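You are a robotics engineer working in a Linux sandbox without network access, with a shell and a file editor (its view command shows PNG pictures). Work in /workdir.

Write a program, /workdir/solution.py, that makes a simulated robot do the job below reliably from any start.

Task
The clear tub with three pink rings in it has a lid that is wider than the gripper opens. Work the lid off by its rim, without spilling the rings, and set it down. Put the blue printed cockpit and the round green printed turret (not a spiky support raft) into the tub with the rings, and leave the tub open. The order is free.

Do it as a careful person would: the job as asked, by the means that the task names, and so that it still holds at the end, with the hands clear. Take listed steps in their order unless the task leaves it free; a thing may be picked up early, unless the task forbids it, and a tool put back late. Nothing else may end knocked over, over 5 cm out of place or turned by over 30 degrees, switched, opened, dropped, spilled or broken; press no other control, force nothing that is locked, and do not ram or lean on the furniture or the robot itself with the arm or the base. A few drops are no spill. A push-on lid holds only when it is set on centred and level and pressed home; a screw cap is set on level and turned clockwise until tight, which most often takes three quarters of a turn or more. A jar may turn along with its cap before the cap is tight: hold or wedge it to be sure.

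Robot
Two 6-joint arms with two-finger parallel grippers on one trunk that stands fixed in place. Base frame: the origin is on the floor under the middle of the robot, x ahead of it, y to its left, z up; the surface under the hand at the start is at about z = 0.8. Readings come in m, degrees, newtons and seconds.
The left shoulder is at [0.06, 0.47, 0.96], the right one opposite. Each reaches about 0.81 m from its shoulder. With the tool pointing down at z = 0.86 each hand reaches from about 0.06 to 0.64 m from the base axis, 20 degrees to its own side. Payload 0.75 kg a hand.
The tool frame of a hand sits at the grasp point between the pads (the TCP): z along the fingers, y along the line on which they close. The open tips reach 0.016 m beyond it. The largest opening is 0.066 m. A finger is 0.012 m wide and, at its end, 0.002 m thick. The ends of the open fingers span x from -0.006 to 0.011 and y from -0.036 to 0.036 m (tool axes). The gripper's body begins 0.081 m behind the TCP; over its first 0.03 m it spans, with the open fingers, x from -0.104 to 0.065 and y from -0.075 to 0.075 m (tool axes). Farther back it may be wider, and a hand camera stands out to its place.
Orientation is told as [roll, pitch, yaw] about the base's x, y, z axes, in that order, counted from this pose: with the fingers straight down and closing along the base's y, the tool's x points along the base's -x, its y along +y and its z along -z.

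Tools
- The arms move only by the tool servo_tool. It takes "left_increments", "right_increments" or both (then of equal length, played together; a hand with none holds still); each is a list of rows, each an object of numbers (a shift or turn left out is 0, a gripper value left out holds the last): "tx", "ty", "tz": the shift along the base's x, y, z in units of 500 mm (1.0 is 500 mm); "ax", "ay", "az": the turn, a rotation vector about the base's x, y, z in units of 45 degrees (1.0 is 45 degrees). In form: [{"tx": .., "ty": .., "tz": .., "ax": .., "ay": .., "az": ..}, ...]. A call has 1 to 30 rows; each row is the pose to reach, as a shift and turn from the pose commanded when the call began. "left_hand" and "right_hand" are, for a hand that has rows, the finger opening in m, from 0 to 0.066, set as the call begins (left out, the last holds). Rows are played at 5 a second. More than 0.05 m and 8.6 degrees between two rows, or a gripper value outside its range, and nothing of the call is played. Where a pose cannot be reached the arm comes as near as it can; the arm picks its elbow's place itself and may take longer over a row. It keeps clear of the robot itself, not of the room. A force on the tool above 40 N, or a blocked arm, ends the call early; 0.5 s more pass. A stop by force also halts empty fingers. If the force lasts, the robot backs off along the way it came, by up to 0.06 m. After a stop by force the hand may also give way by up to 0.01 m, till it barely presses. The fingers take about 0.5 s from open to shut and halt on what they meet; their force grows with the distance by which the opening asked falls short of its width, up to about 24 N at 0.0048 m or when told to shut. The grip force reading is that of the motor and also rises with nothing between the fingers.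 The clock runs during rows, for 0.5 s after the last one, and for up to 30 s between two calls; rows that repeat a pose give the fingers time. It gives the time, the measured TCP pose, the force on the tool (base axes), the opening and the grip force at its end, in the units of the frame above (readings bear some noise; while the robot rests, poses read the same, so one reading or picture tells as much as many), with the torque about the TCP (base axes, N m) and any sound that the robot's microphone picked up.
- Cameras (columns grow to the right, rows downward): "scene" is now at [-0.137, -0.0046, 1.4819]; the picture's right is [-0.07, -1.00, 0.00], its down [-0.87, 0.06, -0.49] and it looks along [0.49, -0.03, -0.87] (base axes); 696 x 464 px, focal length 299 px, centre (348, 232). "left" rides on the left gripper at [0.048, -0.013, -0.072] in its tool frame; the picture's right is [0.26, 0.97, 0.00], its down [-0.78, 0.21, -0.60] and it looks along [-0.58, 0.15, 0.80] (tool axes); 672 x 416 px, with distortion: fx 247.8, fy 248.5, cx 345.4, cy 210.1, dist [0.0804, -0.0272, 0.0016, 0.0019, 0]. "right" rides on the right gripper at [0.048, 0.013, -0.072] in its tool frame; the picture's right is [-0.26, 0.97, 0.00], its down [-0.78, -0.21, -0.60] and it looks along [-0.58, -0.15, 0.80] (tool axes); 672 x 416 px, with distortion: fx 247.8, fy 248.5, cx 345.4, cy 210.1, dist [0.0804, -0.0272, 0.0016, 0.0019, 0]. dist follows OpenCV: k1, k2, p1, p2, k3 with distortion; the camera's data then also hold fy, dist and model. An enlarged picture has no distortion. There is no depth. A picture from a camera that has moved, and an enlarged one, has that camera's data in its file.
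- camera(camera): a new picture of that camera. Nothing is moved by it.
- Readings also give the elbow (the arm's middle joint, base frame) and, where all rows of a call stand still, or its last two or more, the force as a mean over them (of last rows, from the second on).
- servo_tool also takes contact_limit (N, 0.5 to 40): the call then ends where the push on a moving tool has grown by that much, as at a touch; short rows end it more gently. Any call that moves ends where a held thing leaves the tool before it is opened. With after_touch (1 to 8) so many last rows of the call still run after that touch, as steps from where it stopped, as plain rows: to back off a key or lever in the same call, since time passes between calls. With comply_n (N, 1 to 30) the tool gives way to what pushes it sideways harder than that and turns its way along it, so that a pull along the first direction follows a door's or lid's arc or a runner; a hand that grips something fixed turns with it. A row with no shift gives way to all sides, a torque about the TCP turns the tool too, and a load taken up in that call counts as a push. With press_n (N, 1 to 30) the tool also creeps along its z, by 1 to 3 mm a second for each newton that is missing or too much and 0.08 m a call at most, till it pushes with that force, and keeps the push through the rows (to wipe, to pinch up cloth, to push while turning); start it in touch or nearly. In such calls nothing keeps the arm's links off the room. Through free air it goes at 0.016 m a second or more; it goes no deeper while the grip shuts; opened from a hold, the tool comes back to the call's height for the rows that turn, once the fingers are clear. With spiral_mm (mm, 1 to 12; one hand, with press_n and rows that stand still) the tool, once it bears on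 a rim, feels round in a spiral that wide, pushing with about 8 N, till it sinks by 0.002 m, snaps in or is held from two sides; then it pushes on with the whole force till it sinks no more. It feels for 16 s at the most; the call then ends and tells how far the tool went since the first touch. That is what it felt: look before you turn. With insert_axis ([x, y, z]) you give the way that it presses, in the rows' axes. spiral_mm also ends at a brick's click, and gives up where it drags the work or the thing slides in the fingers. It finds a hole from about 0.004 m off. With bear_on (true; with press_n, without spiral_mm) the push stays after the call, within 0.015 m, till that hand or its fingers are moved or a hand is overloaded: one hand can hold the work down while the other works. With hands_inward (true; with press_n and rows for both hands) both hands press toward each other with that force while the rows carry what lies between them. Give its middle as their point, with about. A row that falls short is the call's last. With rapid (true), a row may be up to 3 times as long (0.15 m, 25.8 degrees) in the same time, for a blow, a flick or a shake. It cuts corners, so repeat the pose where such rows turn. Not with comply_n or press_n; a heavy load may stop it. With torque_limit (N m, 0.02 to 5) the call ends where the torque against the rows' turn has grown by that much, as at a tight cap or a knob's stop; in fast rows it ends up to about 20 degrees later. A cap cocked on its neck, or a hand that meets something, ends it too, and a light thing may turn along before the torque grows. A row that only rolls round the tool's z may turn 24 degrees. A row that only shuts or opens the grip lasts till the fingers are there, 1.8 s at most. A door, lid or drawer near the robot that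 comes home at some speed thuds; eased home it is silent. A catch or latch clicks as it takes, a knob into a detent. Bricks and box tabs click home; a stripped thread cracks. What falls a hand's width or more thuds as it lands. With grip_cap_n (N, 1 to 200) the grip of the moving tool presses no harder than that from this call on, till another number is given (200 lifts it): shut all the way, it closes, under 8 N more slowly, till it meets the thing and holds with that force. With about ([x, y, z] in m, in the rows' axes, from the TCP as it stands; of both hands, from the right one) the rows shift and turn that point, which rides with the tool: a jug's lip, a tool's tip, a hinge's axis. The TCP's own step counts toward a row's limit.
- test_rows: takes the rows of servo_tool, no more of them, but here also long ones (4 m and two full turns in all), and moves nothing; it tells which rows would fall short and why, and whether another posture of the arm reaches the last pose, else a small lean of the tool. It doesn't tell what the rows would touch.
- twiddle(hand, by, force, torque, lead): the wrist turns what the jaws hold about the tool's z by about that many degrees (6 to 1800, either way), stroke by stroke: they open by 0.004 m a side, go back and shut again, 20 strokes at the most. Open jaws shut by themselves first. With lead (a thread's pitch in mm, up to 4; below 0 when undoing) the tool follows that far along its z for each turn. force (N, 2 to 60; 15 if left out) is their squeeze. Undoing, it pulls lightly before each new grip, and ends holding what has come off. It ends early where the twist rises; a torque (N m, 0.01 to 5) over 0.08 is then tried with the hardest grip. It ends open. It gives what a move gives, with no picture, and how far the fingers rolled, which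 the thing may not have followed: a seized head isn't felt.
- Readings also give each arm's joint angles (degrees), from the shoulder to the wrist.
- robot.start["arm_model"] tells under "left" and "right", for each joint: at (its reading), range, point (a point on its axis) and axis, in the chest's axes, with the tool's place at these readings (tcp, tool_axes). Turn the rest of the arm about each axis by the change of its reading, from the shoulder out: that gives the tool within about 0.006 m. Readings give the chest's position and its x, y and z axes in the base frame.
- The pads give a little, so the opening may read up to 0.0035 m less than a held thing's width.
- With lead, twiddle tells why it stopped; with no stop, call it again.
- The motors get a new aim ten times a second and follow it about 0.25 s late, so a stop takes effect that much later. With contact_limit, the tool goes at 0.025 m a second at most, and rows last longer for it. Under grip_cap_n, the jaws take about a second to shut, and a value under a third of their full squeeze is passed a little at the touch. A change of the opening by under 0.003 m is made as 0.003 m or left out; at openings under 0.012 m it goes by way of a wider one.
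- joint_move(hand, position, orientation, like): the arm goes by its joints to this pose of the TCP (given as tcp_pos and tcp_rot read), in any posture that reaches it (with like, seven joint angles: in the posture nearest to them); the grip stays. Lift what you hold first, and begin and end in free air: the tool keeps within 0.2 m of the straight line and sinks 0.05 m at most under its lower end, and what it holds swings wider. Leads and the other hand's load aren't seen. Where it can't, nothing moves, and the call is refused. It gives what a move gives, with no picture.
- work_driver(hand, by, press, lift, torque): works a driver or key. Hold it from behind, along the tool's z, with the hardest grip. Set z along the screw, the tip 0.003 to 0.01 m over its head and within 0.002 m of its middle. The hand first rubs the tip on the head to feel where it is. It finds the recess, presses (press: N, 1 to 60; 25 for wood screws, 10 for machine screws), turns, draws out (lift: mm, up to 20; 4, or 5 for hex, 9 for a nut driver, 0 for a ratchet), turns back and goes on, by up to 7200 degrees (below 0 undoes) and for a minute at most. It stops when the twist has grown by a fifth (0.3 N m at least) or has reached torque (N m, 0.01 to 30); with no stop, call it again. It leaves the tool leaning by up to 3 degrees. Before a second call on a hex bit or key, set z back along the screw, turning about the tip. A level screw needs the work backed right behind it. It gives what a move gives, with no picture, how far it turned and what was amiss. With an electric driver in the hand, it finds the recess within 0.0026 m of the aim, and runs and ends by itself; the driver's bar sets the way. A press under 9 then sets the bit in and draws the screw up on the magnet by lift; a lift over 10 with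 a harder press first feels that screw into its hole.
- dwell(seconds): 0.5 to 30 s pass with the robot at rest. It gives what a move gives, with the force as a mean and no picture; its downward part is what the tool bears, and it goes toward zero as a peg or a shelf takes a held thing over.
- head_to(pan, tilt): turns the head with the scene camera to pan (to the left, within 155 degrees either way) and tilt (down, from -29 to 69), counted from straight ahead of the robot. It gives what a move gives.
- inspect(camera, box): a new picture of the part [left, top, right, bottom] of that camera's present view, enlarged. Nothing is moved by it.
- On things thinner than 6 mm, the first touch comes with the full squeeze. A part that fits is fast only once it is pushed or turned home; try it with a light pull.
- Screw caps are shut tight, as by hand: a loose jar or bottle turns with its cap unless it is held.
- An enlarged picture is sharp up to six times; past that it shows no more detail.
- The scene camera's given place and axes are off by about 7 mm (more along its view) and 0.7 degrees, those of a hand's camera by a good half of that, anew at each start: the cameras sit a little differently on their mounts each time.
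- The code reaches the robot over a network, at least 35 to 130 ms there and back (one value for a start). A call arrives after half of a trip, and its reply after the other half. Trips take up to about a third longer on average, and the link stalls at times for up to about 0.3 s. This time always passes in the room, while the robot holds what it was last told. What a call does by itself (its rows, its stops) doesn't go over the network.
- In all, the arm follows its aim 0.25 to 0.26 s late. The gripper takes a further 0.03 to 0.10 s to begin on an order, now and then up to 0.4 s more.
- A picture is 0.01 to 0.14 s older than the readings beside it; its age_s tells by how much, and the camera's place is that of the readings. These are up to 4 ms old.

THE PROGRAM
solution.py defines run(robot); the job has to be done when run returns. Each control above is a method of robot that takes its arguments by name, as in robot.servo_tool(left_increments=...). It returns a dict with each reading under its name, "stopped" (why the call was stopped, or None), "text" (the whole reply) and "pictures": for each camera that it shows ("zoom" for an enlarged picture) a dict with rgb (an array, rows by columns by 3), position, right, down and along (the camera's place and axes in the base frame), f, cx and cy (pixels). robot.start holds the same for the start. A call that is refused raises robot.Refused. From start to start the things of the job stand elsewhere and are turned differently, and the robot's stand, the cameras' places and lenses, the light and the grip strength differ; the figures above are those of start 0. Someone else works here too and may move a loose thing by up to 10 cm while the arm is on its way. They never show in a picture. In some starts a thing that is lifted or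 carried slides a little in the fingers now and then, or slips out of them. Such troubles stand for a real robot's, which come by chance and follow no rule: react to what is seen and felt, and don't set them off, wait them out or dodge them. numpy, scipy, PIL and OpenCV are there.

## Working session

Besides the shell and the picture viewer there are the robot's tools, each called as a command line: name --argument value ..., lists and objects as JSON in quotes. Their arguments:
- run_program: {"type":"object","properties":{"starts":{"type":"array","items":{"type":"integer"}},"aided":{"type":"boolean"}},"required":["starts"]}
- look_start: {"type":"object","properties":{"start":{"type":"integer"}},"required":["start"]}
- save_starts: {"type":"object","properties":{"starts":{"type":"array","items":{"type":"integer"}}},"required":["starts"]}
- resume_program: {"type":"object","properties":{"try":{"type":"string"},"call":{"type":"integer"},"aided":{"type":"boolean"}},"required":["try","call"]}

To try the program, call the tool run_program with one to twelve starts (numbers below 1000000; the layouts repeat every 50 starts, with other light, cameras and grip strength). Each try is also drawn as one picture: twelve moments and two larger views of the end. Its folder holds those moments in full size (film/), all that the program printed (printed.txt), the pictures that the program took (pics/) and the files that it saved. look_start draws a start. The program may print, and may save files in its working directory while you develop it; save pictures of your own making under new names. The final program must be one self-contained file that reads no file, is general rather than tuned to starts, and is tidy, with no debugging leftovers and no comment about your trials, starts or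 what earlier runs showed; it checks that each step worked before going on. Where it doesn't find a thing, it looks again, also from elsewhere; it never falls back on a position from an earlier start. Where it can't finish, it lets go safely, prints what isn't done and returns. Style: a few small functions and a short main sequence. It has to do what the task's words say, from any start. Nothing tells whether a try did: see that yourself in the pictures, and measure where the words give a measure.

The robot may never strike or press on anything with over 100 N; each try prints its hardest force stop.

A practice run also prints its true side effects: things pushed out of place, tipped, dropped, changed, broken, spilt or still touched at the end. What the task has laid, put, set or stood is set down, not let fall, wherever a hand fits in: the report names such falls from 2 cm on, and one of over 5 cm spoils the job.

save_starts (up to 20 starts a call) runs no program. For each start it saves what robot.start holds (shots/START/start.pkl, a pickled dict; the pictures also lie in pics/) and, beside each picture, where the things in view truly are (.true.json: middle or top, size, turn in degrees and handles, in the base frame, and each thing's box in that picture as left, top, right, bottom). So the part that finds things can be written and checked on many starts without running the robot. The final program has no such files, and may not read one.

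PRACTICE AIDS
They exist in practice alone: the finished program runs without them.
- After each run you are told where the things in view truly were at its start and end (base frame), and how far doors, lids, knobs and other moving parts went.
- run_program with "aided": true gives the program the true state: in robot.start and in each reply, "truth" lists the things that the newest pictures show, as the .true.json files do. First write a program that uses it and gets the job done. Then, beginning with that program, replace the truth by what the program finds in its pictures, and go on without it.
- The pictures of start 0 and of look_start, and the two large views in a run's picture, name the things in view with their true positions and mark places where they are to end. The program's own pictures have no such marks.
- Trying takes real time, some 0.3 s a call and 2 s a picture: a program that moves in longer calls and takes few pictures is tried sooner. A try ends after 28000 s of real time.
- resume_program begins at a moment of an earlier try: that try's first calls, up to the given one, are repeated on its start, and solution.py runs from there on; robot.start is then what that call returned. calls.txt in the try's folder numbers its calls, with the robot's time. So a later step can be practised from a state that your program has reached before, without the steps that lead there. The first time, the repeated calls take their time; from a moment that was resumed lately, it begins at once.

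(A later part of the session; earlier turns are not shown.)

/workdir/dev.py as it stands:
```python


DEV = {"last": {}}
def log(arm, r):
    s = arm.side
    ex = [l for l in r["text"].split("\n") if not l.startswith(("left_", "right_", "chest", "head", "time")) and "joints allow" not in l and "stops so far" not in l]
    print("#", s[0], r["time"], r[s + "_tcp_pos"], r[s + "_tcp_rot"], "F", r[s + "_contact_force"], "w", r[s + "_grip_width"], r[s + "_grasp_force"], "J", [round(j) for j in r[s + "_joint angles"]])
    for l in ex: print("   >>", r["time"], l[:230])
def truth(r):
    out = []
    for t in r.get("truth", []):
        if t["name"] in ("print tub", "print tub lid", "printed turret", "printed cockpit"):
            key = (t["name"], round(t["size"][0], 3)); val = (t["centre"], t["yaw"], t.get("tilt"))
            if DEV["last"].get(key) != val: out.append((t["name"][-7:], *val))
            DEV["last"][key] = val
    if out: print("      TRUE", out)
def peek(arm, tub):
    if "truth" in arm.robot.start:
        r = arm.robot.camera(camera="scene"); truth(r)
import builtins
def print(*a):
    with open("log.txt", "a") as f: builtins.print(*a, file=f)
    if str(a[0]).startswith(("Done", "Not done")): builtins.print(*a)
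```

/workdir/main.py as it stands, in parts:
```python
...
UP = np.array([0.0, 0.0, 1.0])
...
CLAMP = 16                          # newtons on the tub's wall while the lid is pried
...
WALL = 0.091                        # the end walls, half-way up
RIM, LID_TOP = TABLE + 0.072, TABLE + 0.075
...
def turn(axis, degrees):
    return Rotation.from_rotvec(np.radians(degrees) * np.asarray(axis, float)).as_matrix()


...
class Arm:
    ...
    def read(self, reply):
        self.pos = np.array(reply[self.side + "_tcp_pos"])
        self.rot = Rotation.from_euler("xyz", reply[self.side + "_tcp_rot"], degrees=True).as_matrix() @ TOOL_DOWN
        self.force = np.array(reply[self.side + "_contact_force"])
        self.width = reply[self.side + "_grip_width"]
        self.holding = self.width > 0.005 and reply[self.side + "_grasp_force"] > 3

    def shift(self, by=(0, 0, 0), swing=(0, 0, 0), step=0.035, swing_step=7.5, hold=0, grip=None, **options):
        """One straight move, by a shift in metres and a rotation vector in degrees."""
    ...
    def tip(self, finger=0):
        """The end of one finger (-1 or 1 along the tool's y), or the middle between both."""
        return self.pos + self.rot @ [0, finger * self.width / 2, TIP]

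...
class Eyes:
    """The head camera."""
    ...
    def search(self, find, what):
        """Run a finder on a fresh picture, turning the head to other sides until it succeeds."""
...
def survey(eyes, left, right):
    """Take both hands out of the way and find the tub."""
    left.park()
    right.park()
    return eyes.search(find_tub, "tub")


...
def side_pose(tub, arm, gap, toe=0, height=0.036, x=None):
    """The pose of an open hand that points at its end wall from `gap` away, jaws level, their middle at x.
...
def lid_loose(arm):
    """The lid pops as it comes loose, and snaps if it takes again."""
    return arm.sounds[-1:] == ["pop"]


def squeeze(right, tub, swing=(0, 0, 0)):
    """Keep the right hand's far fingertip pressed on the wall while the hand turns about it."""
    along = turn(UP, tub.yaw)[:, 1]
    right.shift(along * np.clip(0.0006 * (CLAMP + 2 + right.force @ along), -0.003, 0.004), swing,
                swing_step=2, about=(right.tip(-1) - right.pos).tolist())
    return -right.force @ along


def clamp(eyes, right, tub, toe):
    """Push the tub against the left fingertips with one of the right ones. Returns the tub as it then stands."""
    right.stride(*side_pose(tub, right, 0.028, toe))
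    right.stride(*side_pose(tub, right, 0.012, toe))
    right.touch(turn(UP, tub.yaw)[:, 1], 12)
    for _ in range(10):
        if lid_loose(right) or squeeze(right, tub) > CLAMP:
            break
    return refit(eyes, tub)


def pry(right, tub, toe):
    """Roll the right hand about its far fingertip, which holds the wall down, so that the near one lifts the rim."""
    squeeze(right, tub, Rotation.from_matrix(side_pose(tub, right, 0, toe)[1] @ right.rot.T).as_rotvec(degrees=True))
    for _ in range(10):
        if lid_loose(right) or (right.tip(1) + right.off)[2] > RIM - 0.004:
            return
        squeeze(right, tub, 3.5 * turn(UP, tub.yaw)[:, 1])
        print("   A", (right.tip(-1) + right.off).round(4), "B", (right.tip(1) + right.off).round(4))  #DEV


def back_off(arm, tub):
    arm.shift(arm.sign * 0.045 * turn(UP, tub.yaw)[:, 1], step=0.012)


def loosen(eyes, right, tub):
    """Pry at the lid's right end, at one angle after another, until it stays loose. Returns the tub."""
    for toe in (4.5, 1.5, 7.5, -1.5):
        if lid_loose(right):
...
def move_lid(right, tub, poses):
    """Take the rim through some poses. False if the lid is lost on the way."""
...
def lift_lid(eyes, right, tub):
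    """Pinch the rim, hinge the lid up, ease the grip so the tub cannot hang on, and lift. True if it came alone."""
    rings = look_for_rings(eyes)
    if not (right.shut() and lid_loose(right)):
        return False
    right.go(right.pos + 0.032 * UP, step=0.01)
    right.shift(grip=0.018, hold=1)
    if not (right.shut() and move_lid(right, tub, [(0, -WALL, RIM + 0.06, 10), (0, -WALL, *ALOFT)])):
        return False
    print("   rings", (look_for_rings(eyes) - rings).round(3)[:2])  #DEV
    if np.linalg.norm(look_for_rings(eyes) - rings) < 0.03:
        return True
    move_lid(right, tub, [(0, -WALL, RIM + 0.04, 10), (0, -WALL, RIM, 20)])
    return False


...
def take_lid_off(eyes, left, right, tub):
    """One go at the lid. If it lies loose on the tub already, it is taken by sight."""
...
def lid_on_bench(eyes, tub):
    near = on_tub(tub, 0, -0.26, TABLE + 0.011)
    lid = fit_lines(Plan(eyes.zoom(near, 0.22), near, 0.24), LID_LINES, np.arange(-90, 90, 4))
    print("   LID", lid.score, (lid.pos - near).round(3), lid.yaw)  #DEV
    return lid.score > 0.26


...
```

View /tmp/m.png

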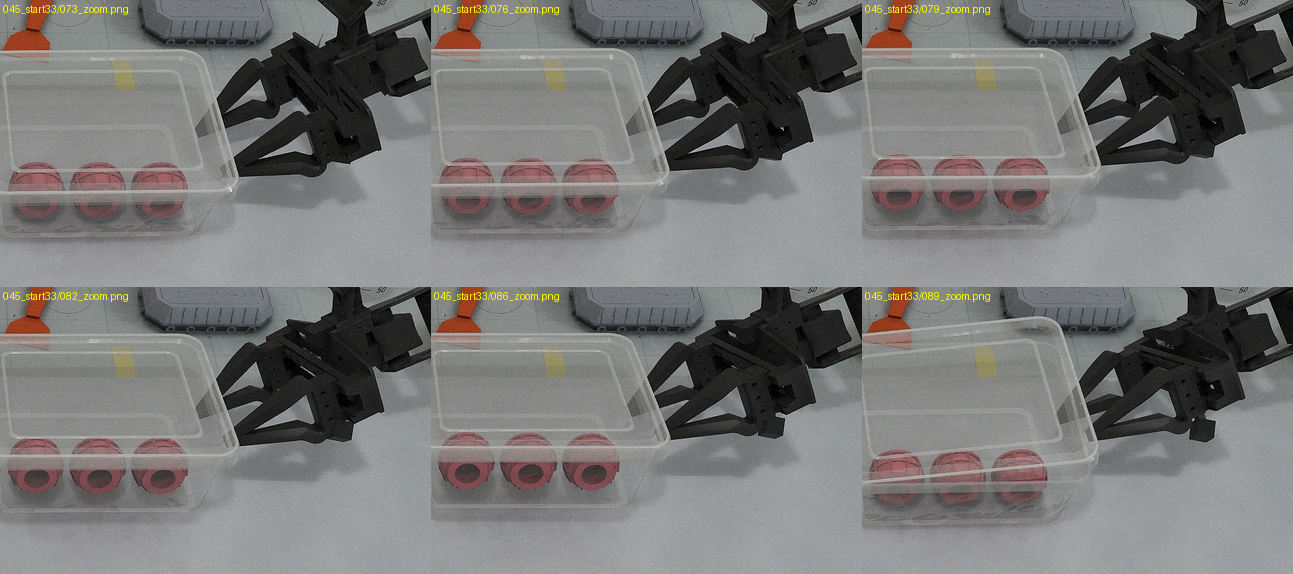

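```bash
cd /workdir; python - <<'E'
s=open('main.py').read()
def rep(a,b):
    global s
    assert s.count(a)==1,(s.count(a),a)
    s=s.replace(a,b)
rep('''def squeeze(right, tub, swing=(0, 0, 0)):
    """Keep the right hand's far fingertip pressed on the wall while the hand turns about it."""
    along = turn(UP, tub.yaw)[:, 1]
    right.shift(along * np.clip(0.0006 * (CLAMP + 2 + right.force @ along), -0.003, 0.004), swing,
''','''def squeeze(right, tub, swing=(0, 0, 0), sink=0):
    """Keep the right hand's far fingertip pressed on the wall while the hand turns about it and bears down."""
    along = turn(UP, tub.yaw)[:, 1]
    right.shift(along * np.clip(0.0006 * (CLAMP + 2 + right.force @ along), -0.003, 0.004) - sink * UP, swing,
''')
rep('''    for _ in range(10):
        if lid_loose(right) or (right.tip(1) + right.off)[2] > RIM - 0.004:
            return
        squeeze(right, tub, 3.5 * turn(UP, tub.yaw)[:, 1])
''','''    level = right.tip(-1)[2] - 0.001
    for _ in range(15):
        if lid_loose(right) or (right.tip(1) + right.off)[2] > RIM + 0.012:
            return
        squeeze(right, tub, 3.5 * turn(UP, tub.yaw)[:, 1], np.clip(right.tip(-1)[2] - level, 0, 0.004))
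        peek(right, tub)  #DEV
''')
open('main.py','w').write(s)
E
cat > prytest.py <<'E'

def run(robot):
    sounds = []
    left, right = Arm(robot, "left", sounds), Arm(robot, "right", sounds)
    eyes = Eyes(robot)
    tub = survey(eyes, left, right)
    take_lid_off(eyes, left, right, tub)
    tub = survey(eyes, left, right)
    print("Done", sounds, tub.covered, lid_on_bench(eyes, tub))
E
cat > pry.sh <<'E'
python - "$@" <<'PY'
import re,sys
for d in sys.argv[1:]:
    out=[d[9:]]; tilt=0; fz=None
    for l in open(f'/workdir/runs/{d}/log.txt').read().split('\n'):
        t=l.strip()
        m=re.search(r"'int tub', \[([^\]]*)\], ([-\d.]+), (\d+)",t)
        if m: tilt=int(m[3]); pos=m[1]
        m=re.search(r'F \[([^\]]*)\]',t)
        if m: fz=m[1].split(',')[2].strip()
        if t.startswith('A '):
            v=[float(x) for x in re.findall(r'-?\d*\.\d*',t)]
            out.append('%d/%d:%d'%(round(v[2]*1000-800),round(v[5]*1000-800),tilt))
        if 'heard' in t: out.append(t.split('heard:')[1].strip())
        if t.startswith('popped'): out.append('F%s |'%fz)
        if t.startswith(('Done','Not','DRAG')): out.append(t)
    print(' '.join(out),pos)
PY
E
chmod +x pry.sh; cat main.py dev.py prytest.py > solution.py
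```

```text
(no output)
```

run_program --starts '[33,36,24,27,22457,168066,23]' --aided true

```text
start 33: the program ran to its end; ended at 150 s after 144 calls; force stops 0; side effects: none; picture: runs/046_start33/film.png
truly, at the start (base frame, m): print tub middle [0.43, -0.15, 0.836], turned -90.0 degrees; printed cockpit middle [0.391, 0.086, 0.812], turned -115.0 degrees; printed turret middle [0.496, 0.221, 0.814], turned 33.0 degrees; print tub lid middle [0.43, -0.15, 0.87], turned -90.0 degrees; printed collar middle [0.393, -0.203, 0.825], turned -91.0 degrees; printed collar middle [0.393, -0.151, 0.825], turned -91.0 degrees; printed collar middle [0.394, -0.099, 0.825], turned -91.0 degrees; support raft middle [0.585, 0.155, 0.81], turned -110.0 degrees; turret print middle [0.69, 0.082, 0.921], turned -90.0 degrees; cockpit print middle [0.69, 0.02, 0.918], turned -90.0 degrees; support raft middle [0.585, -0.375, 0.812], turned -50.0 degrees; loaded build plate middle [0.69, 0.05, 0.856], turned -90.0 degrees
truly, at the end (base frame, m): print tub middle [0.431, -0.143, 0.836], turned -91.0 degrees; printed cockpit middle [0.391, 0.086, 0.812], turned -115.0 degrees; printed turret middle [0.496, 0.221, 0.814], turned 33.0 degrees; print tub lid middle [0.444, -0.39, 0.805], turned -89.0 degrees; printed collar middle [0.393, -0.196, 0.825], turned -92.0 degrees; support raft middle [0.585, -0.375, 0.812], turned -50.0 degrees; printed collar middle [0.395, -0.144, 0.825], turned -92.0 degrees; masking tape middle [0.59, -0.525, 0.809], turned -90.0 degrees; sponge middle [0.61, -0.61, 0.816]; printed collar middle [0.396, -0.091, 0.825], turned -92.0 degrees
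truly, parts that move: kitchen scale tare button slides from 0 (shut) to 2 (open) mm: -0 at the start, -0 to -0 on the way, -0 at the end; stirrer knob turns from 0 (shut) to 180 (open) degrees: 0 at the start, 0 to 0 on the way, 0 at the end
Done ['pop'] False True

start 36: the program ran to its end; ended at 144 s after 135 calls; force stops 0; side effects: none; picture: runs/046_start36/film.png
truly, at the start (base frame, m): print tub middle [0.38, -0.15, 0.836], turned -90.0 degrees; printed cockpit middle [0.371, 0.059, 0.812], turned 36.0 degrees; printed turret middle [0.45, 0.16, 0.814], turned -72.0 degrees; print tub lid middle [0.38, -0.15, 0.87], turned -90.0 degrees; printed collar middle [0.343, -0.151, 0.825], turned -91.0 degrees; printed collar middle [0.343, -0.203, 0.825], turned -91.0 degrees; printed collar middle [0.344, -0.099, 0.825], turned -91.0 degrees; support raft middle [0.535, 0.155, 0.81], turned -110.0 degrees; turret print middle [0.64, 0.082, 0.921], turned -90.0 degrees; cockpit print middle [0.64, 0.02, 0.918], turned -90.0 degrees; loaded build plate middle [0.64, 0.05, 0.856], turned -90.0 degrees; plastic scraper middle [0.598, -0.109, 0.803], turned -15.0 degrees; printed cockpit middle [0.62, 0.26, 0.814], turned -70.0 degrees; printed hull middle [0.6, -0.28, 0.815], turned -90.0 degrees; support raft middle [0.535, -0.375, 0.812], turned -50.0 degrees; steel parts tray middle [0.62, 0.3, 0.81], turned -88.0 degrees
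truly, at the end (base frame, m): print tub middle [0.382, -0.149, 0.836], turned -89.0 degrees; printed cockpit middle [0.371, 0.059, 0.812], turned 36.0 degrees; printed turret middle [0.45, 0.16, 0.814], turned -72.0 degrees; print tub lid middle [0.383, -0.398, 0.805], turned -91.0 degrees; printed collar middle [0.345, -0.203, 0.825], turned -90.0 degrees; support raft middle [0.535, -0.375, 0.812], turned -50.0 degrees; masking tape middle [0.54, -0.525, 0.809], turned -90.0 degrees; printed collar middle [0.345, -0.15, 0.825], turned -90.0 degrees; sponge middle [0.56, -0.61, 0.816]; beaker middle [0.64, -0.45, 0.845], turned -90.0 degrees; printed collar middle [0.57, 0.61, 0.813], turned -50.0 degrees; printed collar middle [0.346, -0.099, 0.825], turned -90.0 degrees; printed hull middle [0.6, -0.28, 0.815], turned -90.0 degrees
truly, parts that move: kitchen scale tare button slides from 0 (shut) to 2 (open) mm: -0 at the start, -0 to -0 on the way, -0 at the end; stirrer knob turns from 0 (shut) to 180 (open) degrees: 0 at the start, 0 to 0 on the way, 0 at the end
Done ['pop'] False True

start 24: the program ran to its end; ended at 142 s after 135 calls; force stops 0; side effects: none; picture: runs/046_start24/film.png
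truly, at the start (base frame, m): print tub middle [0.38, -0.2, 0.836], turned -90.0 degrees; printed cockpit middle [0.386, 0.035, 0.812], turned -99.0 degrees; printed turret middle [0.517, -0.073, 0.814], turned 149.0 degrees; printed collar middle [0.344, -0.149, 0.825], turned -91.0 degrees; print tub lid middle [0.38, -0.2, 0.87], turned -90.0 degrees; support raft middle [0.535, -0.425, 0.812], turned -50.0 degrees; printed collar middle [0.343, -0.253, 0.825], turned -91.0 degrees; printed collar middle [0.343, -0.201, 0.825], turned -91.0 degrees; printed hull middle [0.6, -0.33, 0.815], turned -90.0 degrees; beaker middle [0.64, -0.5, 0.845], turned -90.0 degrees; masking tape middle [0.54, -0.575, 0.809], turned -90.0 degrees; support raft middle [0.535, 0.105, 0.81], turned -110.0 degrees; turret print middle [0.64, 0.032, 0.921], turned -90.0 degrees; cockpit print middle [0.64, -0.03, 0.918], turned -90.0 degrees; loaded build plate middle [0.64, 0.0, 0.856], turned -90.0 degrees; sponge middle [0.56, -0.66, 0.816]
truly, at the end (base frame, m): print tub middle [0.382, -0.2, 0.836], turned -89.0 degrees; printed cockpit middle [0.386, 0.035, 0.812], turned -99.0 degrees; printed turret middle [0.517, -0.073, 0.814], turned 149.0 degrees; print tub lid middle [0.378, -0.45, 0.805], turned -89.0 degrees; printed collar middle [0.345, -0.254, 0.825], turned -90.0 degrees; printed collar middle [0.345, -0.201, 0.825], turned -90.0 degrees; support raft middle [0.535, -0.425, 0.812], turned -50.0 degrees; masking tape middle [0.54, -0.575, 0.809], turned -90.0 degrees; printed collar middle [0.345, -0.15, 0.825], turned -90.0 degrees; printed collar middle [0.57, 0.56, 0.813], turned -50.0 degrees; printed hull middle [0.6, -0.33, 0.815], turned -90.0 degrees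; beaker middle [0.64, -0.5, 0.845], turned -90.0 degrees; sponge middle [0.56, -0.66, 0.816]
truly, parts that move: kitchen scale tare button slides from 0 (shut) to 2 (open) mm: -0 at the start, -0 to -0 on the way, -0 at the end; stirrer knob turns from 0 (shut) to 180 (open) degrees: 0 at the start, 0 to 0 on the way, 0 at the end
Done ['pop'] False True

start 27: the program ran to its end; ended at 144 s after 136 calls; force stops 0; side effects: none; picture: runs/046_start27/film.png
truly, at the start (base frame, m): print tub middle [0.33, -0.15, 0.836], turned -90.0 degrees; printed cockpit middle [0.332, 0.21, 0.812], turned -60.0 degrees; printed turret middle [0.481, 0.021, 0.814], turned -1.0 degrees; print tub lid middle [0.33, -0.15, 0.87], turned -90.0 degrees; printed collar middle [0.293, -0.151, 0.825], turned -91.0 degrees; printed collar middle [0.294, -0.099, 0.825], turned -91.0 degrees; printed collar middle [0.293, -0.203, 0.825], turned -91.0 degrees; support raft middle [0.485, 0.155, 0.81], turned -110.0 degrees; turret print middle [0.59, 0.082, 0.921], turned -90.0 degrees; cockpit print middle [0.59, 0.02, 0.918], turned -90.0 degrees; loaded build plate middle [0.59, 0.05, 0.856], turned -90.0 degrees; printed cockpit middle [0.57, 0.26, 0.814], turned -70.0 degrees; steel parts tray middle [0.57, 0.3, 0.81], turned -88.0 degrees; plastic scraper middle [0.548, -0.109, 0.803], turned -15.0 degrees; printed hull middle [0.55, -0.28, 0.815], turned -90.0 degrees; support raft middle [0.485, -0.375, 0.812], turned -50.0 degrees
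truly, at the end (base frame, m): print tub middle [0.333, -0.149, 0.836], turned -89.0 degrees; printed cockpit middle [0.332, 0.21, 0.812], turned -60.0 degrees; printed turret middle [0.481, 0.021, 0.814], turned -1.0 degrees; print tub lid middle [0.352, -0.394, 0.805], turned -89.0 degrees; support raft middle [0.485, -0.375, 0.812], turned -50.0 degrees; masking tape middle [0.49, -0.525, 0.809], turned -90.0 degrees; printed collar middle [0.296, -0.203, 0.825], turned -90.0 degrees; sponge middle [0.51, -0.61, 0.816]; beaker middle [0.59, -0.45, 0.845], turned -90.0 degrees; printed collar middle [0.297, -0.151, 0.825], turned -90.0 degrees; printed collar middle [0.52, 0.61, 0.813], turned -50.0 degrees; printed hull middle [0.55, -0.28, 0.815], turned -90.0 degrees; printed collar middle [0.297, -0.098, 0.825], turned -90.0 degrees; support raft middle [0.61, 0.45, 0.808], turned -25.0 degrees; steel parts tray middle [0.57, 0.3, 0.81], turned -88.0 degrees; stirring bar middle [0.61, -0.58, 0.805], turned -70.0 degrees
truly, parts that move: kitchen scale tare button slides from 0 (shut) to 2 (open) mm: -0 at the start, -0 to -0 on the way, -0 at the end; stirrer knob turns from 0 (shut) to 180 (open) degrees: 0 at the start, 0 to 0 on the way, 0 at the end
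Done ['pop'] False True

start 22457: the program ran to its end; ended at 119 s after 90 calls; force stops 0; side effects: none; picture: runs/046_start22457/film.png
truly, at the start (base frame, m): print tub middle [0.38, -0.2, 0.836], turned -90.0 degrees; printed cockpit middle [0.274, 0.133, 0.812], turned 63.0 degrees; printed turret middle [0.471, 0.124, 0.814], turned 72.0 degrees; print tub lid middle [0.38, -0.2, 0.87], turned -90.0 degrees; printed collar middle [0.343, -0.253, 0.825], turned -91.0 degrees; printed collar middle [0.343, -0.201, 0.825], turned -91.0 degrees; printed collar middle [0.344, -0.149, 0.825], turned -91.0 degrees; support raft middle [0.535, -0.425, 0.812], turned -50.0 degrees; printed hull middle [0.6, -0.33, 0.815], turned -90.0 degrees; support raft middle [0.535, 0.105, 0.81], turned -110.0 degrees; plastic scraper middle [0.598, -0.16, 0.803], turned -15.0 degrees; turret print middle [0.64, 0.032, 0.921], turned -90.0 degrees; cockpit print middle [0.64, -0.03, 0.918], turned -90.0 degrees; loaded build plate middle [0.64, 0.0, 0.856], turned -90.0 degrees; sanding block middle [0.704, -0.22, 0.815], turned -90.0 degrees; beaker middle [0.64, -0.5, 0.845], turned -90.0 degrees
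truly, at the end (base frame, m): print tub middle [0.383, -0.212, 0.836], turned -89.0 degrees; printed cockpit middle [0.274, 0.133, 0.812], turned 63.0 degrees; printed turret middle [0.471, 0.124, 0.814], turned 72.0 degrees; print tub lid middle [0.383, -0.212, 0.87], turned -89.0 degrees; printed collar middle [0.35, -0.246, 0.825], turned -96.0 degrees; printed collar middle [0.347, -0.196, 0.825], turned -96.0 degrees; support raft middle [0.535, -0.425, 0.812], turned -50.0 degrees; masking tape middle [0.54, -0.575, 0.809], turned -90.0 degrees; printed collar middle [0.348, -0.148, 0.825], turned -90.0 degrees; printed collar middle [0.57, 0.56, 0.813], turned -50.0 degrees; printed hull middle [0.6, -0.33, 0.815], turned -90.0 degrees; beaker middle [0.64, -0.5, 0.845], turned -90.0 degrees; sponge middle [0.56, -0.66, 0.816]
truly, parts that move: kitchen scale tare button slides from 0 (shut) to 2 (open) mm: -0 at the start, -0 to -0 on the way, -0 at the end
Done ['pop'] True False

start 168066: the program ran to its end; ended at 143 s after 133 calls; force stops 0; side effects: none; picture: runs/046_start168066/film.png
truly, at the start (base frame, m): print tub middle [0.38, -0.15, 0.836], turned -90.0 degrees; printed cockpit middle [0.274, 0.18, 0.812], turned -35.0 degrees; printed turret middle [0.365, 0.166, 0.814], turned -99.0 degrees; print tub lid middle [0.38, -0.15, 0.87], turned -90.0 degrees; printed collar middle [0.343, -0.151, 0.825], turned -91.0 degrees; printed collar middle [0.344, -0.099, 0.825], turned -91.0 degrees; printed collar middle [0.343, -0.203, 0.825], turned -91.0 degrees; support raft middle [0.535, 0.155, 0.81], turned -110.0 degrees; cockpit print middle [0.64, 0.02, 0.918], turned -90.0 degrees; plastic scraper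 middle [0.598, -0.109, 0.803], turned -15.0 degrees; printed hull middle [0.6, -0.28, 0.815], turned -90.0 degrees; turret print middle [0.64, 0.082, 0.921], turned -90.0 degrees; loaded build plate middle [0.64, 0.05, 0.856], turned -90.0 degrees; support raft middle [0.535, -0.375, 0.812], turned -50.0 degrees; sanding block middle [0.704, -0.17, 0.815], turned -90.0 degrees
truly, at the end (base frame, m): print tub middle [0.385, -0.148, 0.836], turned -89.0 degrees; printed cockpit middle [0.274, 0.18, 0.812], turned -35.0 degrees; printed turret middle [0.365, 0.166, 0.814], turned -99.0 degrees; print tub lid middle [0.39, -0.399, 0.805], turned -90.0 degrees; printed collar middle [0.348, -0.202, 0.825], turned -90.0 degrees; support raft middle [0.535, -0.375, 0.812], turned -50.0 degrees; masking tape middle [0.54, -0.525, 0.809], turned -90.0 degrees; printed collar middle [0.349, -0.15, 0.825], turned -90.0 degrees; sponge middle [0.56, -0.61, 0.816]; beaker middle [0.64, -0.45, 0.845], turned -90.0 degrees; printed collar middle [0.57, 0.61, 0.813], turned -50.0 degrees; printed collar middle [0.349, -0.098, 0.825], turned -90.0 degrees; printed hull middle [0.6, -0.28, 0.815], turned -90.0 degrees
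truly, parts that move: kitchen scale tare button slides from 0 (shut) to 2 (open) mm: -0 at the start, -0 to -0 on the way, -0 at the end; stirrer knob turns from 0 (shut) to 180 (open) degrees: 0 at the start, 0 to 0 on the way, 0 at the end
Done ['pop'] False True

start 23: the program ran to its end; ended at 149 s after 132 calls; force stops 0; side effects: none; picture: runs/046_start23/film.png
truly, at the start (base frame, m): print tub middle [0.38, -0.15, 0.836], turned -90.0 degrees; printed cockpit middle [0.368, 0.236, 0.812], turned 77.0 degrees; printed turret middle [0.342, 0.096, 0.814], turned -11.0 degrees; print tub lid middle [0.38, -0.15, 0.87], turned -90.0 degrees; printed collar middle [0.344, -0.099, 0.825], turned -91.0 degrees; printed collar middle [0.343, -0.151, 0.825], turned -91.0 degrees; printed collar middle [0.343, -0.203, 0.825], turned -91.0 degrees; support raft middle [0.535, 0.155, 0.81], turned -110.0 degrees; turret print middle [0.64, 0.082, 0.921], turned -90.0 degrees; cockpit print middle [0.64, 0.02, 0.918], turned -90.0 degrees; loaded build plate middle [0.64, 0.05, 0.856], turned -90.0 degrees; plastic scraper middle [0.598, -0.109, 0.803], turned -15.0 degrees
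truly, at the end (base frame, m): print tub middle [0.383, -0.149, 0.836], turned -89.0 degrees; printed cockpit middle [0.368, 0.236, 0.812], turned 77.0 degrees; printed turret middle [0.342, 0.096, 0.814], turned -11.0 degrees; print tub lid middle [0.386, -0.399, 0.805], turned -88.0 degrees; printed collar middle [0.347, -0.203, 0.825], turned -90.0 degrees; support raft middle [0.535, -0.375, 0.812], turned -50.0 degrees; masking tape middle [0.54, -0.525, 0.809], turned -90.0 degrees; printed collar middle [0.347, -0.15, 0.825], turned -90.0 degrees; sponge middle [0.56, -0.61, 0.816]; beaker middle [0.64, -0.45, 0.845], turned -90.0 degrees; printed collar middle [0.57, 0.61, 0.813], turned -50.0 degrees; printed collar middle [0.347, -0.098, 0.825], turned -90.0 degrees; printed hull middle [0.6, -0.28, 0.815], turned -90.0 degrees
truly, parts that move: kitchen scale tare button slides from 0 (shut) to 2 (open) mm: -0 at the start, -0 to -0 on the way, -0 at the end; stirrer knob turns from 0 (shut) to 180 (open) degrees: 0 at the start, 0 to 0 on the way, 0 at the end
Done ['pop'] False True
```

```bash
cd /workdir; ./pry.sh $(ls runs | grep ^046)
```

```text
168066 38/41:0 36/44:0 36/48:0 36/52:0 pop 37/55:0 F5.0 | Done ['pop'] False True 0.385, -0.148, 0.836
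22457 35/38:0 34/40:0 pop 34/44:0 F4.0 | Done ['pop'] True False 0.383, -0.212, 0.836
23 36/40:0 36/43:0 36/47:0 pop 36/51:0 F5.5 | Done ['pop'] False True 0.383, -0.149, 0.836
24 37/40:2 33/40:0 33/44:0 33/47:0 33/51:0 33/55:0 pop 33/58:0 F4.5 | Done ['pop'] False True 0.382, -0.2, 0.836
27 34/38:1 34/41:1 34/45:0 34/49:1 35/53:1 36/58:3 37/62:5 pop 33/63:0 F8.5 | Done ['pop'] False True 0.333, -0.149, 0.836
33 35/39:1 34/41:1 35/46:1 34/49:1 34/53:1 34/57:1 36/62:4 37/66:6 38/69:7 pop 33/69:0 F9.0 | Done ['pop'] False True 0.431, -0.143, 0.836
36 34/38:0 34/41:0 34/45:0 33/49:0 34/53:0 34/56:0 pop 34/60:0 F4.6 | Done ['pop'] False True 0.382, -0.149, 0.836
```

```bash
cd /workdir; awk '/CAL right/{f=1} f' runs/046_start22457/log.txt | grep -v -E 'tips|Tub\(|lid place|^# l' | sed -E "s/ J \[.*//; s/ +/ /g; s/ w 0.06[0-9]* 0.[0-9]//; s/'int tub'/T/; s/'tub lid'/L/" | cut -c1-150 | sed -n '1p;12,60p'; grep CAL runs/046_start22457/log.txt; grep -B12 'CAL left' runs/046_start22457/log.txt | grep -E '^# r|tips' | sed -E "s/ J \[.*//" | cut -c1-140
```

```text
 CAL right [-0.0098 -0.0032 0.0001] -1.8 -0.0056
# r 64.4 [0.369, -0.3131, 0.8429] [-0.5, -59.8, 95.5] F [-1.7, -15.4, 3.1]
# r 65.2 [0.3694, -0.3126, 0.8429] [-0.5, -59.8, 95.4] F [-1.0, -17.0, 3.3]
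 TRUE [(T, [0.385, -0.206, 0.836], -90.0, 0), (L, [0.385, -0.206, 0.87], -90.0, 0)]
# r 67.9 [0.3704, -0.3124, 0.8429] [-0.3, -59.4, 95.5] F [-10.2, -11.8, 4.4]
# r 68.9 [0.3726, -0.3119, 0.8441] [4.6, -59.7, 91.4] F [-11.9, -16.1, 5.1]
 TRUE [(T, [0.388, -0.205, 0.836], -90.0, 0), (L, [0.388, -0.205, 0.87], -90.0, 0)]
 A [ 0.394 -0.2982 0.8348] B [ 0.3284 -0.3044 0.8375]
# r 70.0 [0.3736, -0.3114, 0.8452] [10.9, -59.9, 86.1] F [-11.3, -16.0, 6.4]
 A [ 0.3944 -0.2976 0.8343] B [ 0.329 -0.304 0.8405]
# r 71.0 [0.3741, -0.311, 0.8464] [17.5, -59.2, 80.3] F [-10.5, -17.3, 4.0]
 >> 71.0 heard: pop
 TRUE [(T, [0.389, -0.204, 0.836], -90.0, 0), (L, [0.389, -0.204, 0.87], -90.0, 0)]
 A [ 0.3942 -0.2973 0.8336] B [ 0.3293 -0.3035 0.8438]
 popped True toe 4.5 A [ 0.3942 -0.2973 0.8336] B [ 0.3293 -0.3035 0.8438]
# r 72.1 [0.3749, -0.3093, 0.8419] [5.8, -60.1, 90.2] F [12.7, -19.4, 0.9]
# r 73.6 [0.3657, -0.3396, 0.8424] [5.7, -60.2, 92.4] F [-7.5, 2.0, 1.4]
 TRUE [(T, [0.384, -0.208, 0.836], -89.0, 0), (L, [0.384, -0.208, 0.87], -89.0, 0)]
# r 79.3 [0.3852, -0.3622, 0.8796] [69.5, 0.3, 3.2] F [10.5, -1.0, -7.8] w 0.0459 0.1
# r 80.1 [0.3846, -0.3563, 0.8807] [70.2, 0.8, 2.6] F [12.1, -4.2, -7.3] w 0.0459 0.0
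# r 81.0 [0.3841, -0.3449, 0.8773] [69.9, -0.1, 2.7] F [11.3, -3.1, -6.6] w 0.0459 0.1
# r 81.8 [0.383, -0.3373, 0.8772] [70.1, -0.1, 2.8] F [12.4, -3.9, -9.1] w 0.0459 0.0
# r 82.5 [0.3827, -0.3289, 0.8765] [70.0, -0.1, 2.9] F [10.8, -2.7, -8.1] w 0.0459 0.0
# r 83.3 [0.3831, -0.3219, 0.8767] [70.0, -0.3, 2.9] F [13.0, -2.7, -9.0] w 0.0459 0.1
# r 84.1 [0.3831, -0.3155, 0.8769] [70.0, -0.2, 2.6] F [12.5, -2.9, -7.7] w 0.0459 0.0
# r 84.9 [0.3824, -0.308, 0.8768] [70.0, 0.3, 2.6] F [10.3, -5.4, -6.0] w 0.0459 0.0
# r 87.3 [0.3831, -0.3074, 0.8769] [70.0, 0.4, 2.3] F [8.2, -7.3, -5.4] w 0.0459 0.1
# r 96.5 [0.3818, -0.3039, 0.8776] [70.0, 0.2, 2.6] F [3.7, -1.5, -0.5] w 0.0126 32.7
# r 98.0 [0.3826, -0.3036, 0.9063] [69.7, 0.1, 2.3] F [6.7, 0.1, -9.5] w 0.0109 33.0
# r 99.5 [0.3825, -0.303, 0.9078] [69.6, 0.3, 2.3] F [8.9, -1.8, -7.2] w 0.018 0.5
# r 100.9 [0.3821, -0.3029, 0.9082] [69.6, 0.2, 2.5] F [-1.4, -0.2, 0.2] w 0.0109 33.3
# r 102.3 [0.3809, -0.3038, 0.9376] [79.4, -0.7, 2.8] F [-10.4, 2.0, 2.3] w 0.0099 32.5
 TRUE [(T, [0.38, -0.203, 0.893], -90.0, 10), (L, [0.383, -0.197, 0.926], -90.0, 11)]
# r 104.0 [0.3828, -0.3032, 0.9417] [93.8, 0.4, 2.4] F [-11.6, 1.9, 3.0] w 0.0099 33.2
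 TRUE [(T, [0.383, -0.195, 0.924], -90.0, 8), (L, [0.387, -0.197, 0.957], -90.0, 8)]
 rings [ 0.068 -0.005]
# r 106.4 [0.3825, -0.3049, 0.9057] [81.2, 1.5, 2.9] F [0.8, -1.6, -9.3] w 0.0099 33.1
 TRUE [(T, [0.38, -0.204, 0.863], -89.0, 11), (L, [0.385, -0.199, 0.896], -89.0, 11)]
# r 107.9 [0.3857, -0.3038, 0.8801] [70.3, -1.6, 3.3] F [10.5, -3.3, -6.0] w 0.0116 32.6
 TRUE [(T, [0.384, -0.196, 0.844], -89.0, 4), (L, [0.387, -0.194, 0.877], -89.0, 4)]
# r 109.8 [0.3818, -0.3404, 0.8867] [69.8, -0.3, 3.4] F [-4.3, 2.2, -10.0] w 0.0265 0.0
# r 111.2 [0.3844, -0.3416, 0.9647] [69.8, -0.3, 3.3] F [-2.8, 3.3, -8.7] w 0.0265 0.1
# r 113.8 [0.2835, -0.4513, 1.0646] [0.2, 0.9, 2.0] F [0.4, -1.9, -9.2]
 TRUE [(T, [0.383, -0.212, 0.836], -89.0, 0), (L, [0.383, -0.212, 0.87], -89.0, 0)]
 LID 0.15987693 [0.06 0.216 0. ] -88.0
Done ['pop'] True False
   CAL left [-0.0005  0.0089  0.0033] -0.4 0.005
   CAL right [-0.0098 -0.0032  0.0001] -1.8 -0.0056
# r 21.1 [0.3695, -0.3292, 0.9767] [2.4, -59.9, 87.9] F [-13.5, 0.2, -1.2] w 0.066 0.0
# r 22.1 [0.3808, -0.3052, 0.9484] [-1.5, -60.6, 91.8] F [3.4, -1.5, 5.7] w 0.066 0.1
# r 29.6 [0.3794, -0.2984, 0.9357] [-0.7, -59.9, 90.8] F [4.1, -2.6, 6.0] w 0.066 0.0
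# r 30.4 [0.3782, -0.2916, 0.9243] [0.5, -60.1, 89.3] F [3.0, -1.7, 4.4] w 0.066 0.0
# r 31.2 [0.3768, -0.2845, 0.9131] [-0.3, -60.0, 90.2] F [5.1, -1.3, 5.9] w 0.066 0.1
# r 34.8 [0.3788, -0.2833, 0.888] [-2.0, -60.5, 91.7] F [3.3, -0.7, 9.5] w 0.066 0.2
   tips [array([ 0.40833333, -0.12833333]), array([ 0.3475    , -0.12833333])]
```

```bash
cd /workdir; cat > ears.py <<'E'

_run = run
class Spy:
    def __init__(self, robot): self._r = robot
    def __getattr__(self, name):
        f = getattr(self._r, name)
        if name not in ("camera", "inspect", "head_to"): return f
        def g(**k):
            r = f(**k)
            if "heard" in r["text"]: print("   >> CAM", name, "heard: CAM", re.findall(r"heard:(.*)", r["text"]))
            if not DEV.get("shown"): DEV["shown"] = 1; print("   TEXT", name, repr(r["text"][:600]))
            return r
        return g
def run(robot):
    _run(Spy(robot))
E
cat main.py dev.py prytest.py ears.py > solution.py; grep -h -B3 -A1 'heard: snap' runs/042_start22457/log.txt runs/042_start168066/log.txt | sed -E "s/ J \[.*//" | cut -c1-130
```

```text
   A [ 0.3938 -0.2982  0.8378] B [ 0.3289 -0.3044  0.8479]
   popped True toe 4.5 A [ 0.3938 -0.2982  0.8378] B [ 0.3289 -0.3044  0.8479]
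# r 70.9 [0.3722, -0.3107, 0.8439] [6.1, -59.7, 90.0] F [13.7, -19.9, -2.3] w 0.066 0.0
   >> 70.9 heard: snap
# r 72.2 [0.3637, -0.3409, 0.8453] [5.5, -60.1, 92.6] F [-5.1, 2.2, -1.9] w 0.066 0.1
--
# r 94.4 [0.3717, -0.3013, 0.8515] [37.5, -55.0, 59.5] F [11.5, -18.9, -6.2] w 0.066 0.1
   >> 94.4 heard: pop
# r 95.8 [0.3668, -0.3313, 0.8533] [38.0, -55.5, 59.6] F [3.7, 0.1, -6.1] w 0.066 0.1
   >> 95.8 heard: snap
# r 97.0 [0.3652, -0.3592, 0.8453] [0.7, -60.8, 97.6] F [13.8, -2.1, -9.1] w 0.066 0.1
--
   A [ 0.4148 -0.2569  0.836 ] B [ 0.3518 -0.2605  0.8551]
   popped True toe 4.5 A [ 0.4148 -0.2569  0.836 ] B [ 0.3518 -0.2605  0.8551]
# r 74.9 [0.3843, -0.2679, 0.8467] [18.7, -59.4, 77.6] F [11.3, -19.3, 2.5] w 0.0654 0.1
   >> 74.9 heard: snap
# r 76.3 [0.3754, -0.2985, 0.8444] [19.2, -59.2, 79.1] F [7.6, 2.0, -4.8] w 0.066 0.0
```

run_program --starts '[22457]' --aided true

```text
start 22457: the program ran to its end; ended at 186 s after 190 calls; force stops 0; side effects: none; picture: runs/047_start22457/film.png
truly, at the start (base frame, m): print tub middle [0.38, -0.2, 0.836], turned -90.0 degrees; printed cockpit middle [0.274, 0.133, 0.812], turned 63.0 degrees; printed turret middle [0.471, 0.124, 0.814], turned 72.0 degrees; print tub lid middle [0.38, -0.2, 0.87], turned -90.0 degrees; printed collar middle [0.343, -0.253, 0.825], turned -91.0 degrees; printed collar middle [0.343, -0.201, 0.825], turned -91.0 degrees; printed collar middle [0.344, -0.149, 0.825], turned -91.0 degrees; support raft middle [0.535, -0.425, 0.812], turned -50.0 degrees; printed hull middle [0.6, -0.33, 0.815], turned -90.0 degrees; support raft middle [0.535, 0.105, 0.81], turned -110.0 degrees; plastic scraper middle [0.598, -0.16, 0.803], turned -15.0 degrees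; turret print middle [0.64, 0.032, 0.921], turned -90.0 degrees; cockpit print middle [0.64, -0.03, 0.918], turned -90.0 degrees; loaded build plate middle [0.64, 0.0, 0.856], turned -90.0 degrees; sanding block middle [0.704, -0.22, 0.815], turned -90.0 degrees; beaker middle [0.64, -0.5, 0.845], turned -90.0 degrees
truly, at the end (base frame, m): print tub middle [0.389, -0.194, 0.836], turned -90.0 degrees; printed cockpit middle [0.274, 0.133, 0.812], turned 63.0 degrees; printed turret middle [0.471, 0.124, 0.814], turned 72.0 degrees; print tub lid middle [0.393, -0.434, 0.805], turned -90.0 degrees; printed collar middle [0.353, -0.247, 0.825], turned -91.0 degrees; printed collar middle [0.353, -0.194, 0.825], turned -91.0 degrees; support raft middle [0.535, -0.425, 0.812], turned -50.0 degrees; masking tape middle [0.54, -0.575, 0.809], turned -90.0 degrees; printed collar middle [0.355, -0.141, 0.825], turned -92.0 degrees; printed collar middle [0.57, 0.56, 0.813], turned -50.0 degrees; printed hull middle [0.6, -0.33, 0.815], turned -90.0 degrees; beaker middle [0.64, -0.5, 0.845], turned -90.0 degrees; sponge middle [0.56, -0.66, 0.816]
truly, parts that move: kitchen scale tare button slides from 0 (shut) to 2 (open) mm: -0 at the start, -0 to -0 on the way, -0 at the end; stirrer knob turns from 0 (shut) to 180 (open) degrees: 0 at the start, 0 to 0 on the way, 0 at the end
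Done ['pop', 'snap', 'pop', 'snap', 'pop'] False True
```

```bash
cd /workdir; ./pry.sh $(ls runs | grep ^047); grep -E 'TEXT|CAM' runs/047*/log.txt | cut -c1-400
```

```text
22457 35/38:1 34/41:0 pop 35/45:1 F2.7 | snap 37/40:1 38/44:3 36/46:4 36/50:4 36/53:5 36/58:7 35/60:7 36/65:9 35/68:9 35/71:10 36/75:11 pop 36/78:13 F7.3 | snap 39/42:1 39/46:1 39/50:1 40/54:1 pop 39/58:1 F4.0 | Done ['pop', 'snap', 'pop', 'snap', 'pop'] False True 0.389, -0.194, 0.836
   TEXT head_to 'time: 1.2\nleft_tcp_pos: [0.2843, 0.0614, 1.0778]\nleft_tcp_rot: [0.7, 0.3, 0.0]\nleft_contact_force: [2.3, -5.4, 3.7]\nleft_moment: [0.13, 0.17, -0.03]\nleft_grip_width: 0.066\nleft_grasp_force: 0.1\nleft_joint angles: [61.3, 24.0, 0.0, 52.9, -0.1, 103.8, 61.2]\nleft_elbow: [0.145, 0.3151, 1.21]\nright_tcp_pos: [0.3339, -0.2523, 1.0589]\nright_tcp_rot: [-0.5, 0.4, 0.0]\nright_con
```

```bash
cd /workdir; python - <<'E'
s=open('main.py').read()
def rep(a,b):
    global s
    assert s.count(a)==1,(s.count(a),a)
    s=s.replace(a,b)
i=s.index("def pry(right"); j=s.index("def back_off")
s=s[:i]+'''def pry(right, tub, toe):
    """Roll the right hand about its far fingertip, which holds the wall down, so that the near one lifts the rim.

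    One more stroke follows the pop: a lid that has not left its seat takes again.
    """
    squeeze(right, tub, Rotation.from_matrix(side_pose(tub, right, 0, toe)[1] @ right.rot.T).as_rotvec(degrees=True))
    level = right.tip(-1)[2] - 0.001
    for _ in range(15):
        last = lid_loose(right) or (right.tip(1) + right.off)[2] > RIM + 0.008
        squeeze(right, tub, 3.5 * turn(UP, tub.yaw)[:, 1], np.clip(right.tip(-1)[2] - level, 0, 0.004))
        peek(right, tub)  #DEV
        print("   A", (right.tip(-1) + right.off).round(4), "B", (right.tip(1) + right.off).round(4))  #DEV
        if last:
            return


'''+s[j:]
rep('''    move_lid(right, tub, [(0, -WALL, RIM + 0.04, 10), (0, -WALL, RIM, 20)])
    return False
''','''    right.sounds.clear()                            # the tub came along, so the lid is fast after all
    move_lid(right, tub, [(0, -WALL, RIM + 0.04, 10), (0, -WALL, RIM, 20)])
    return False
''')
open('main.py','w').write(s)
E
sed -i 's/if not DEV.get("shown").*//' ears.py
python - <<'E'
s=open('/workdir/pry.sh').read()
s=s.replace("""        m=re.search(r'F \\[""","""        m=re.search(r"'tub lid', \\[([^\\]]*)\\], ([-\\d.]+), (\\d+)",t)
        if m: lid=m[1].split(', ')[2][2:]+'t'+m[3]
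        m=re.search(r'F \\[""").replace("out.append('F%s |'%fz)","out.append('F%s L%s |'%(fz,lid))")
open('/workdir/pry.sh','w').write(s)
E
cat main.py dev.py prytest.py ears.py > solution.py
```

```text
(no output)
```

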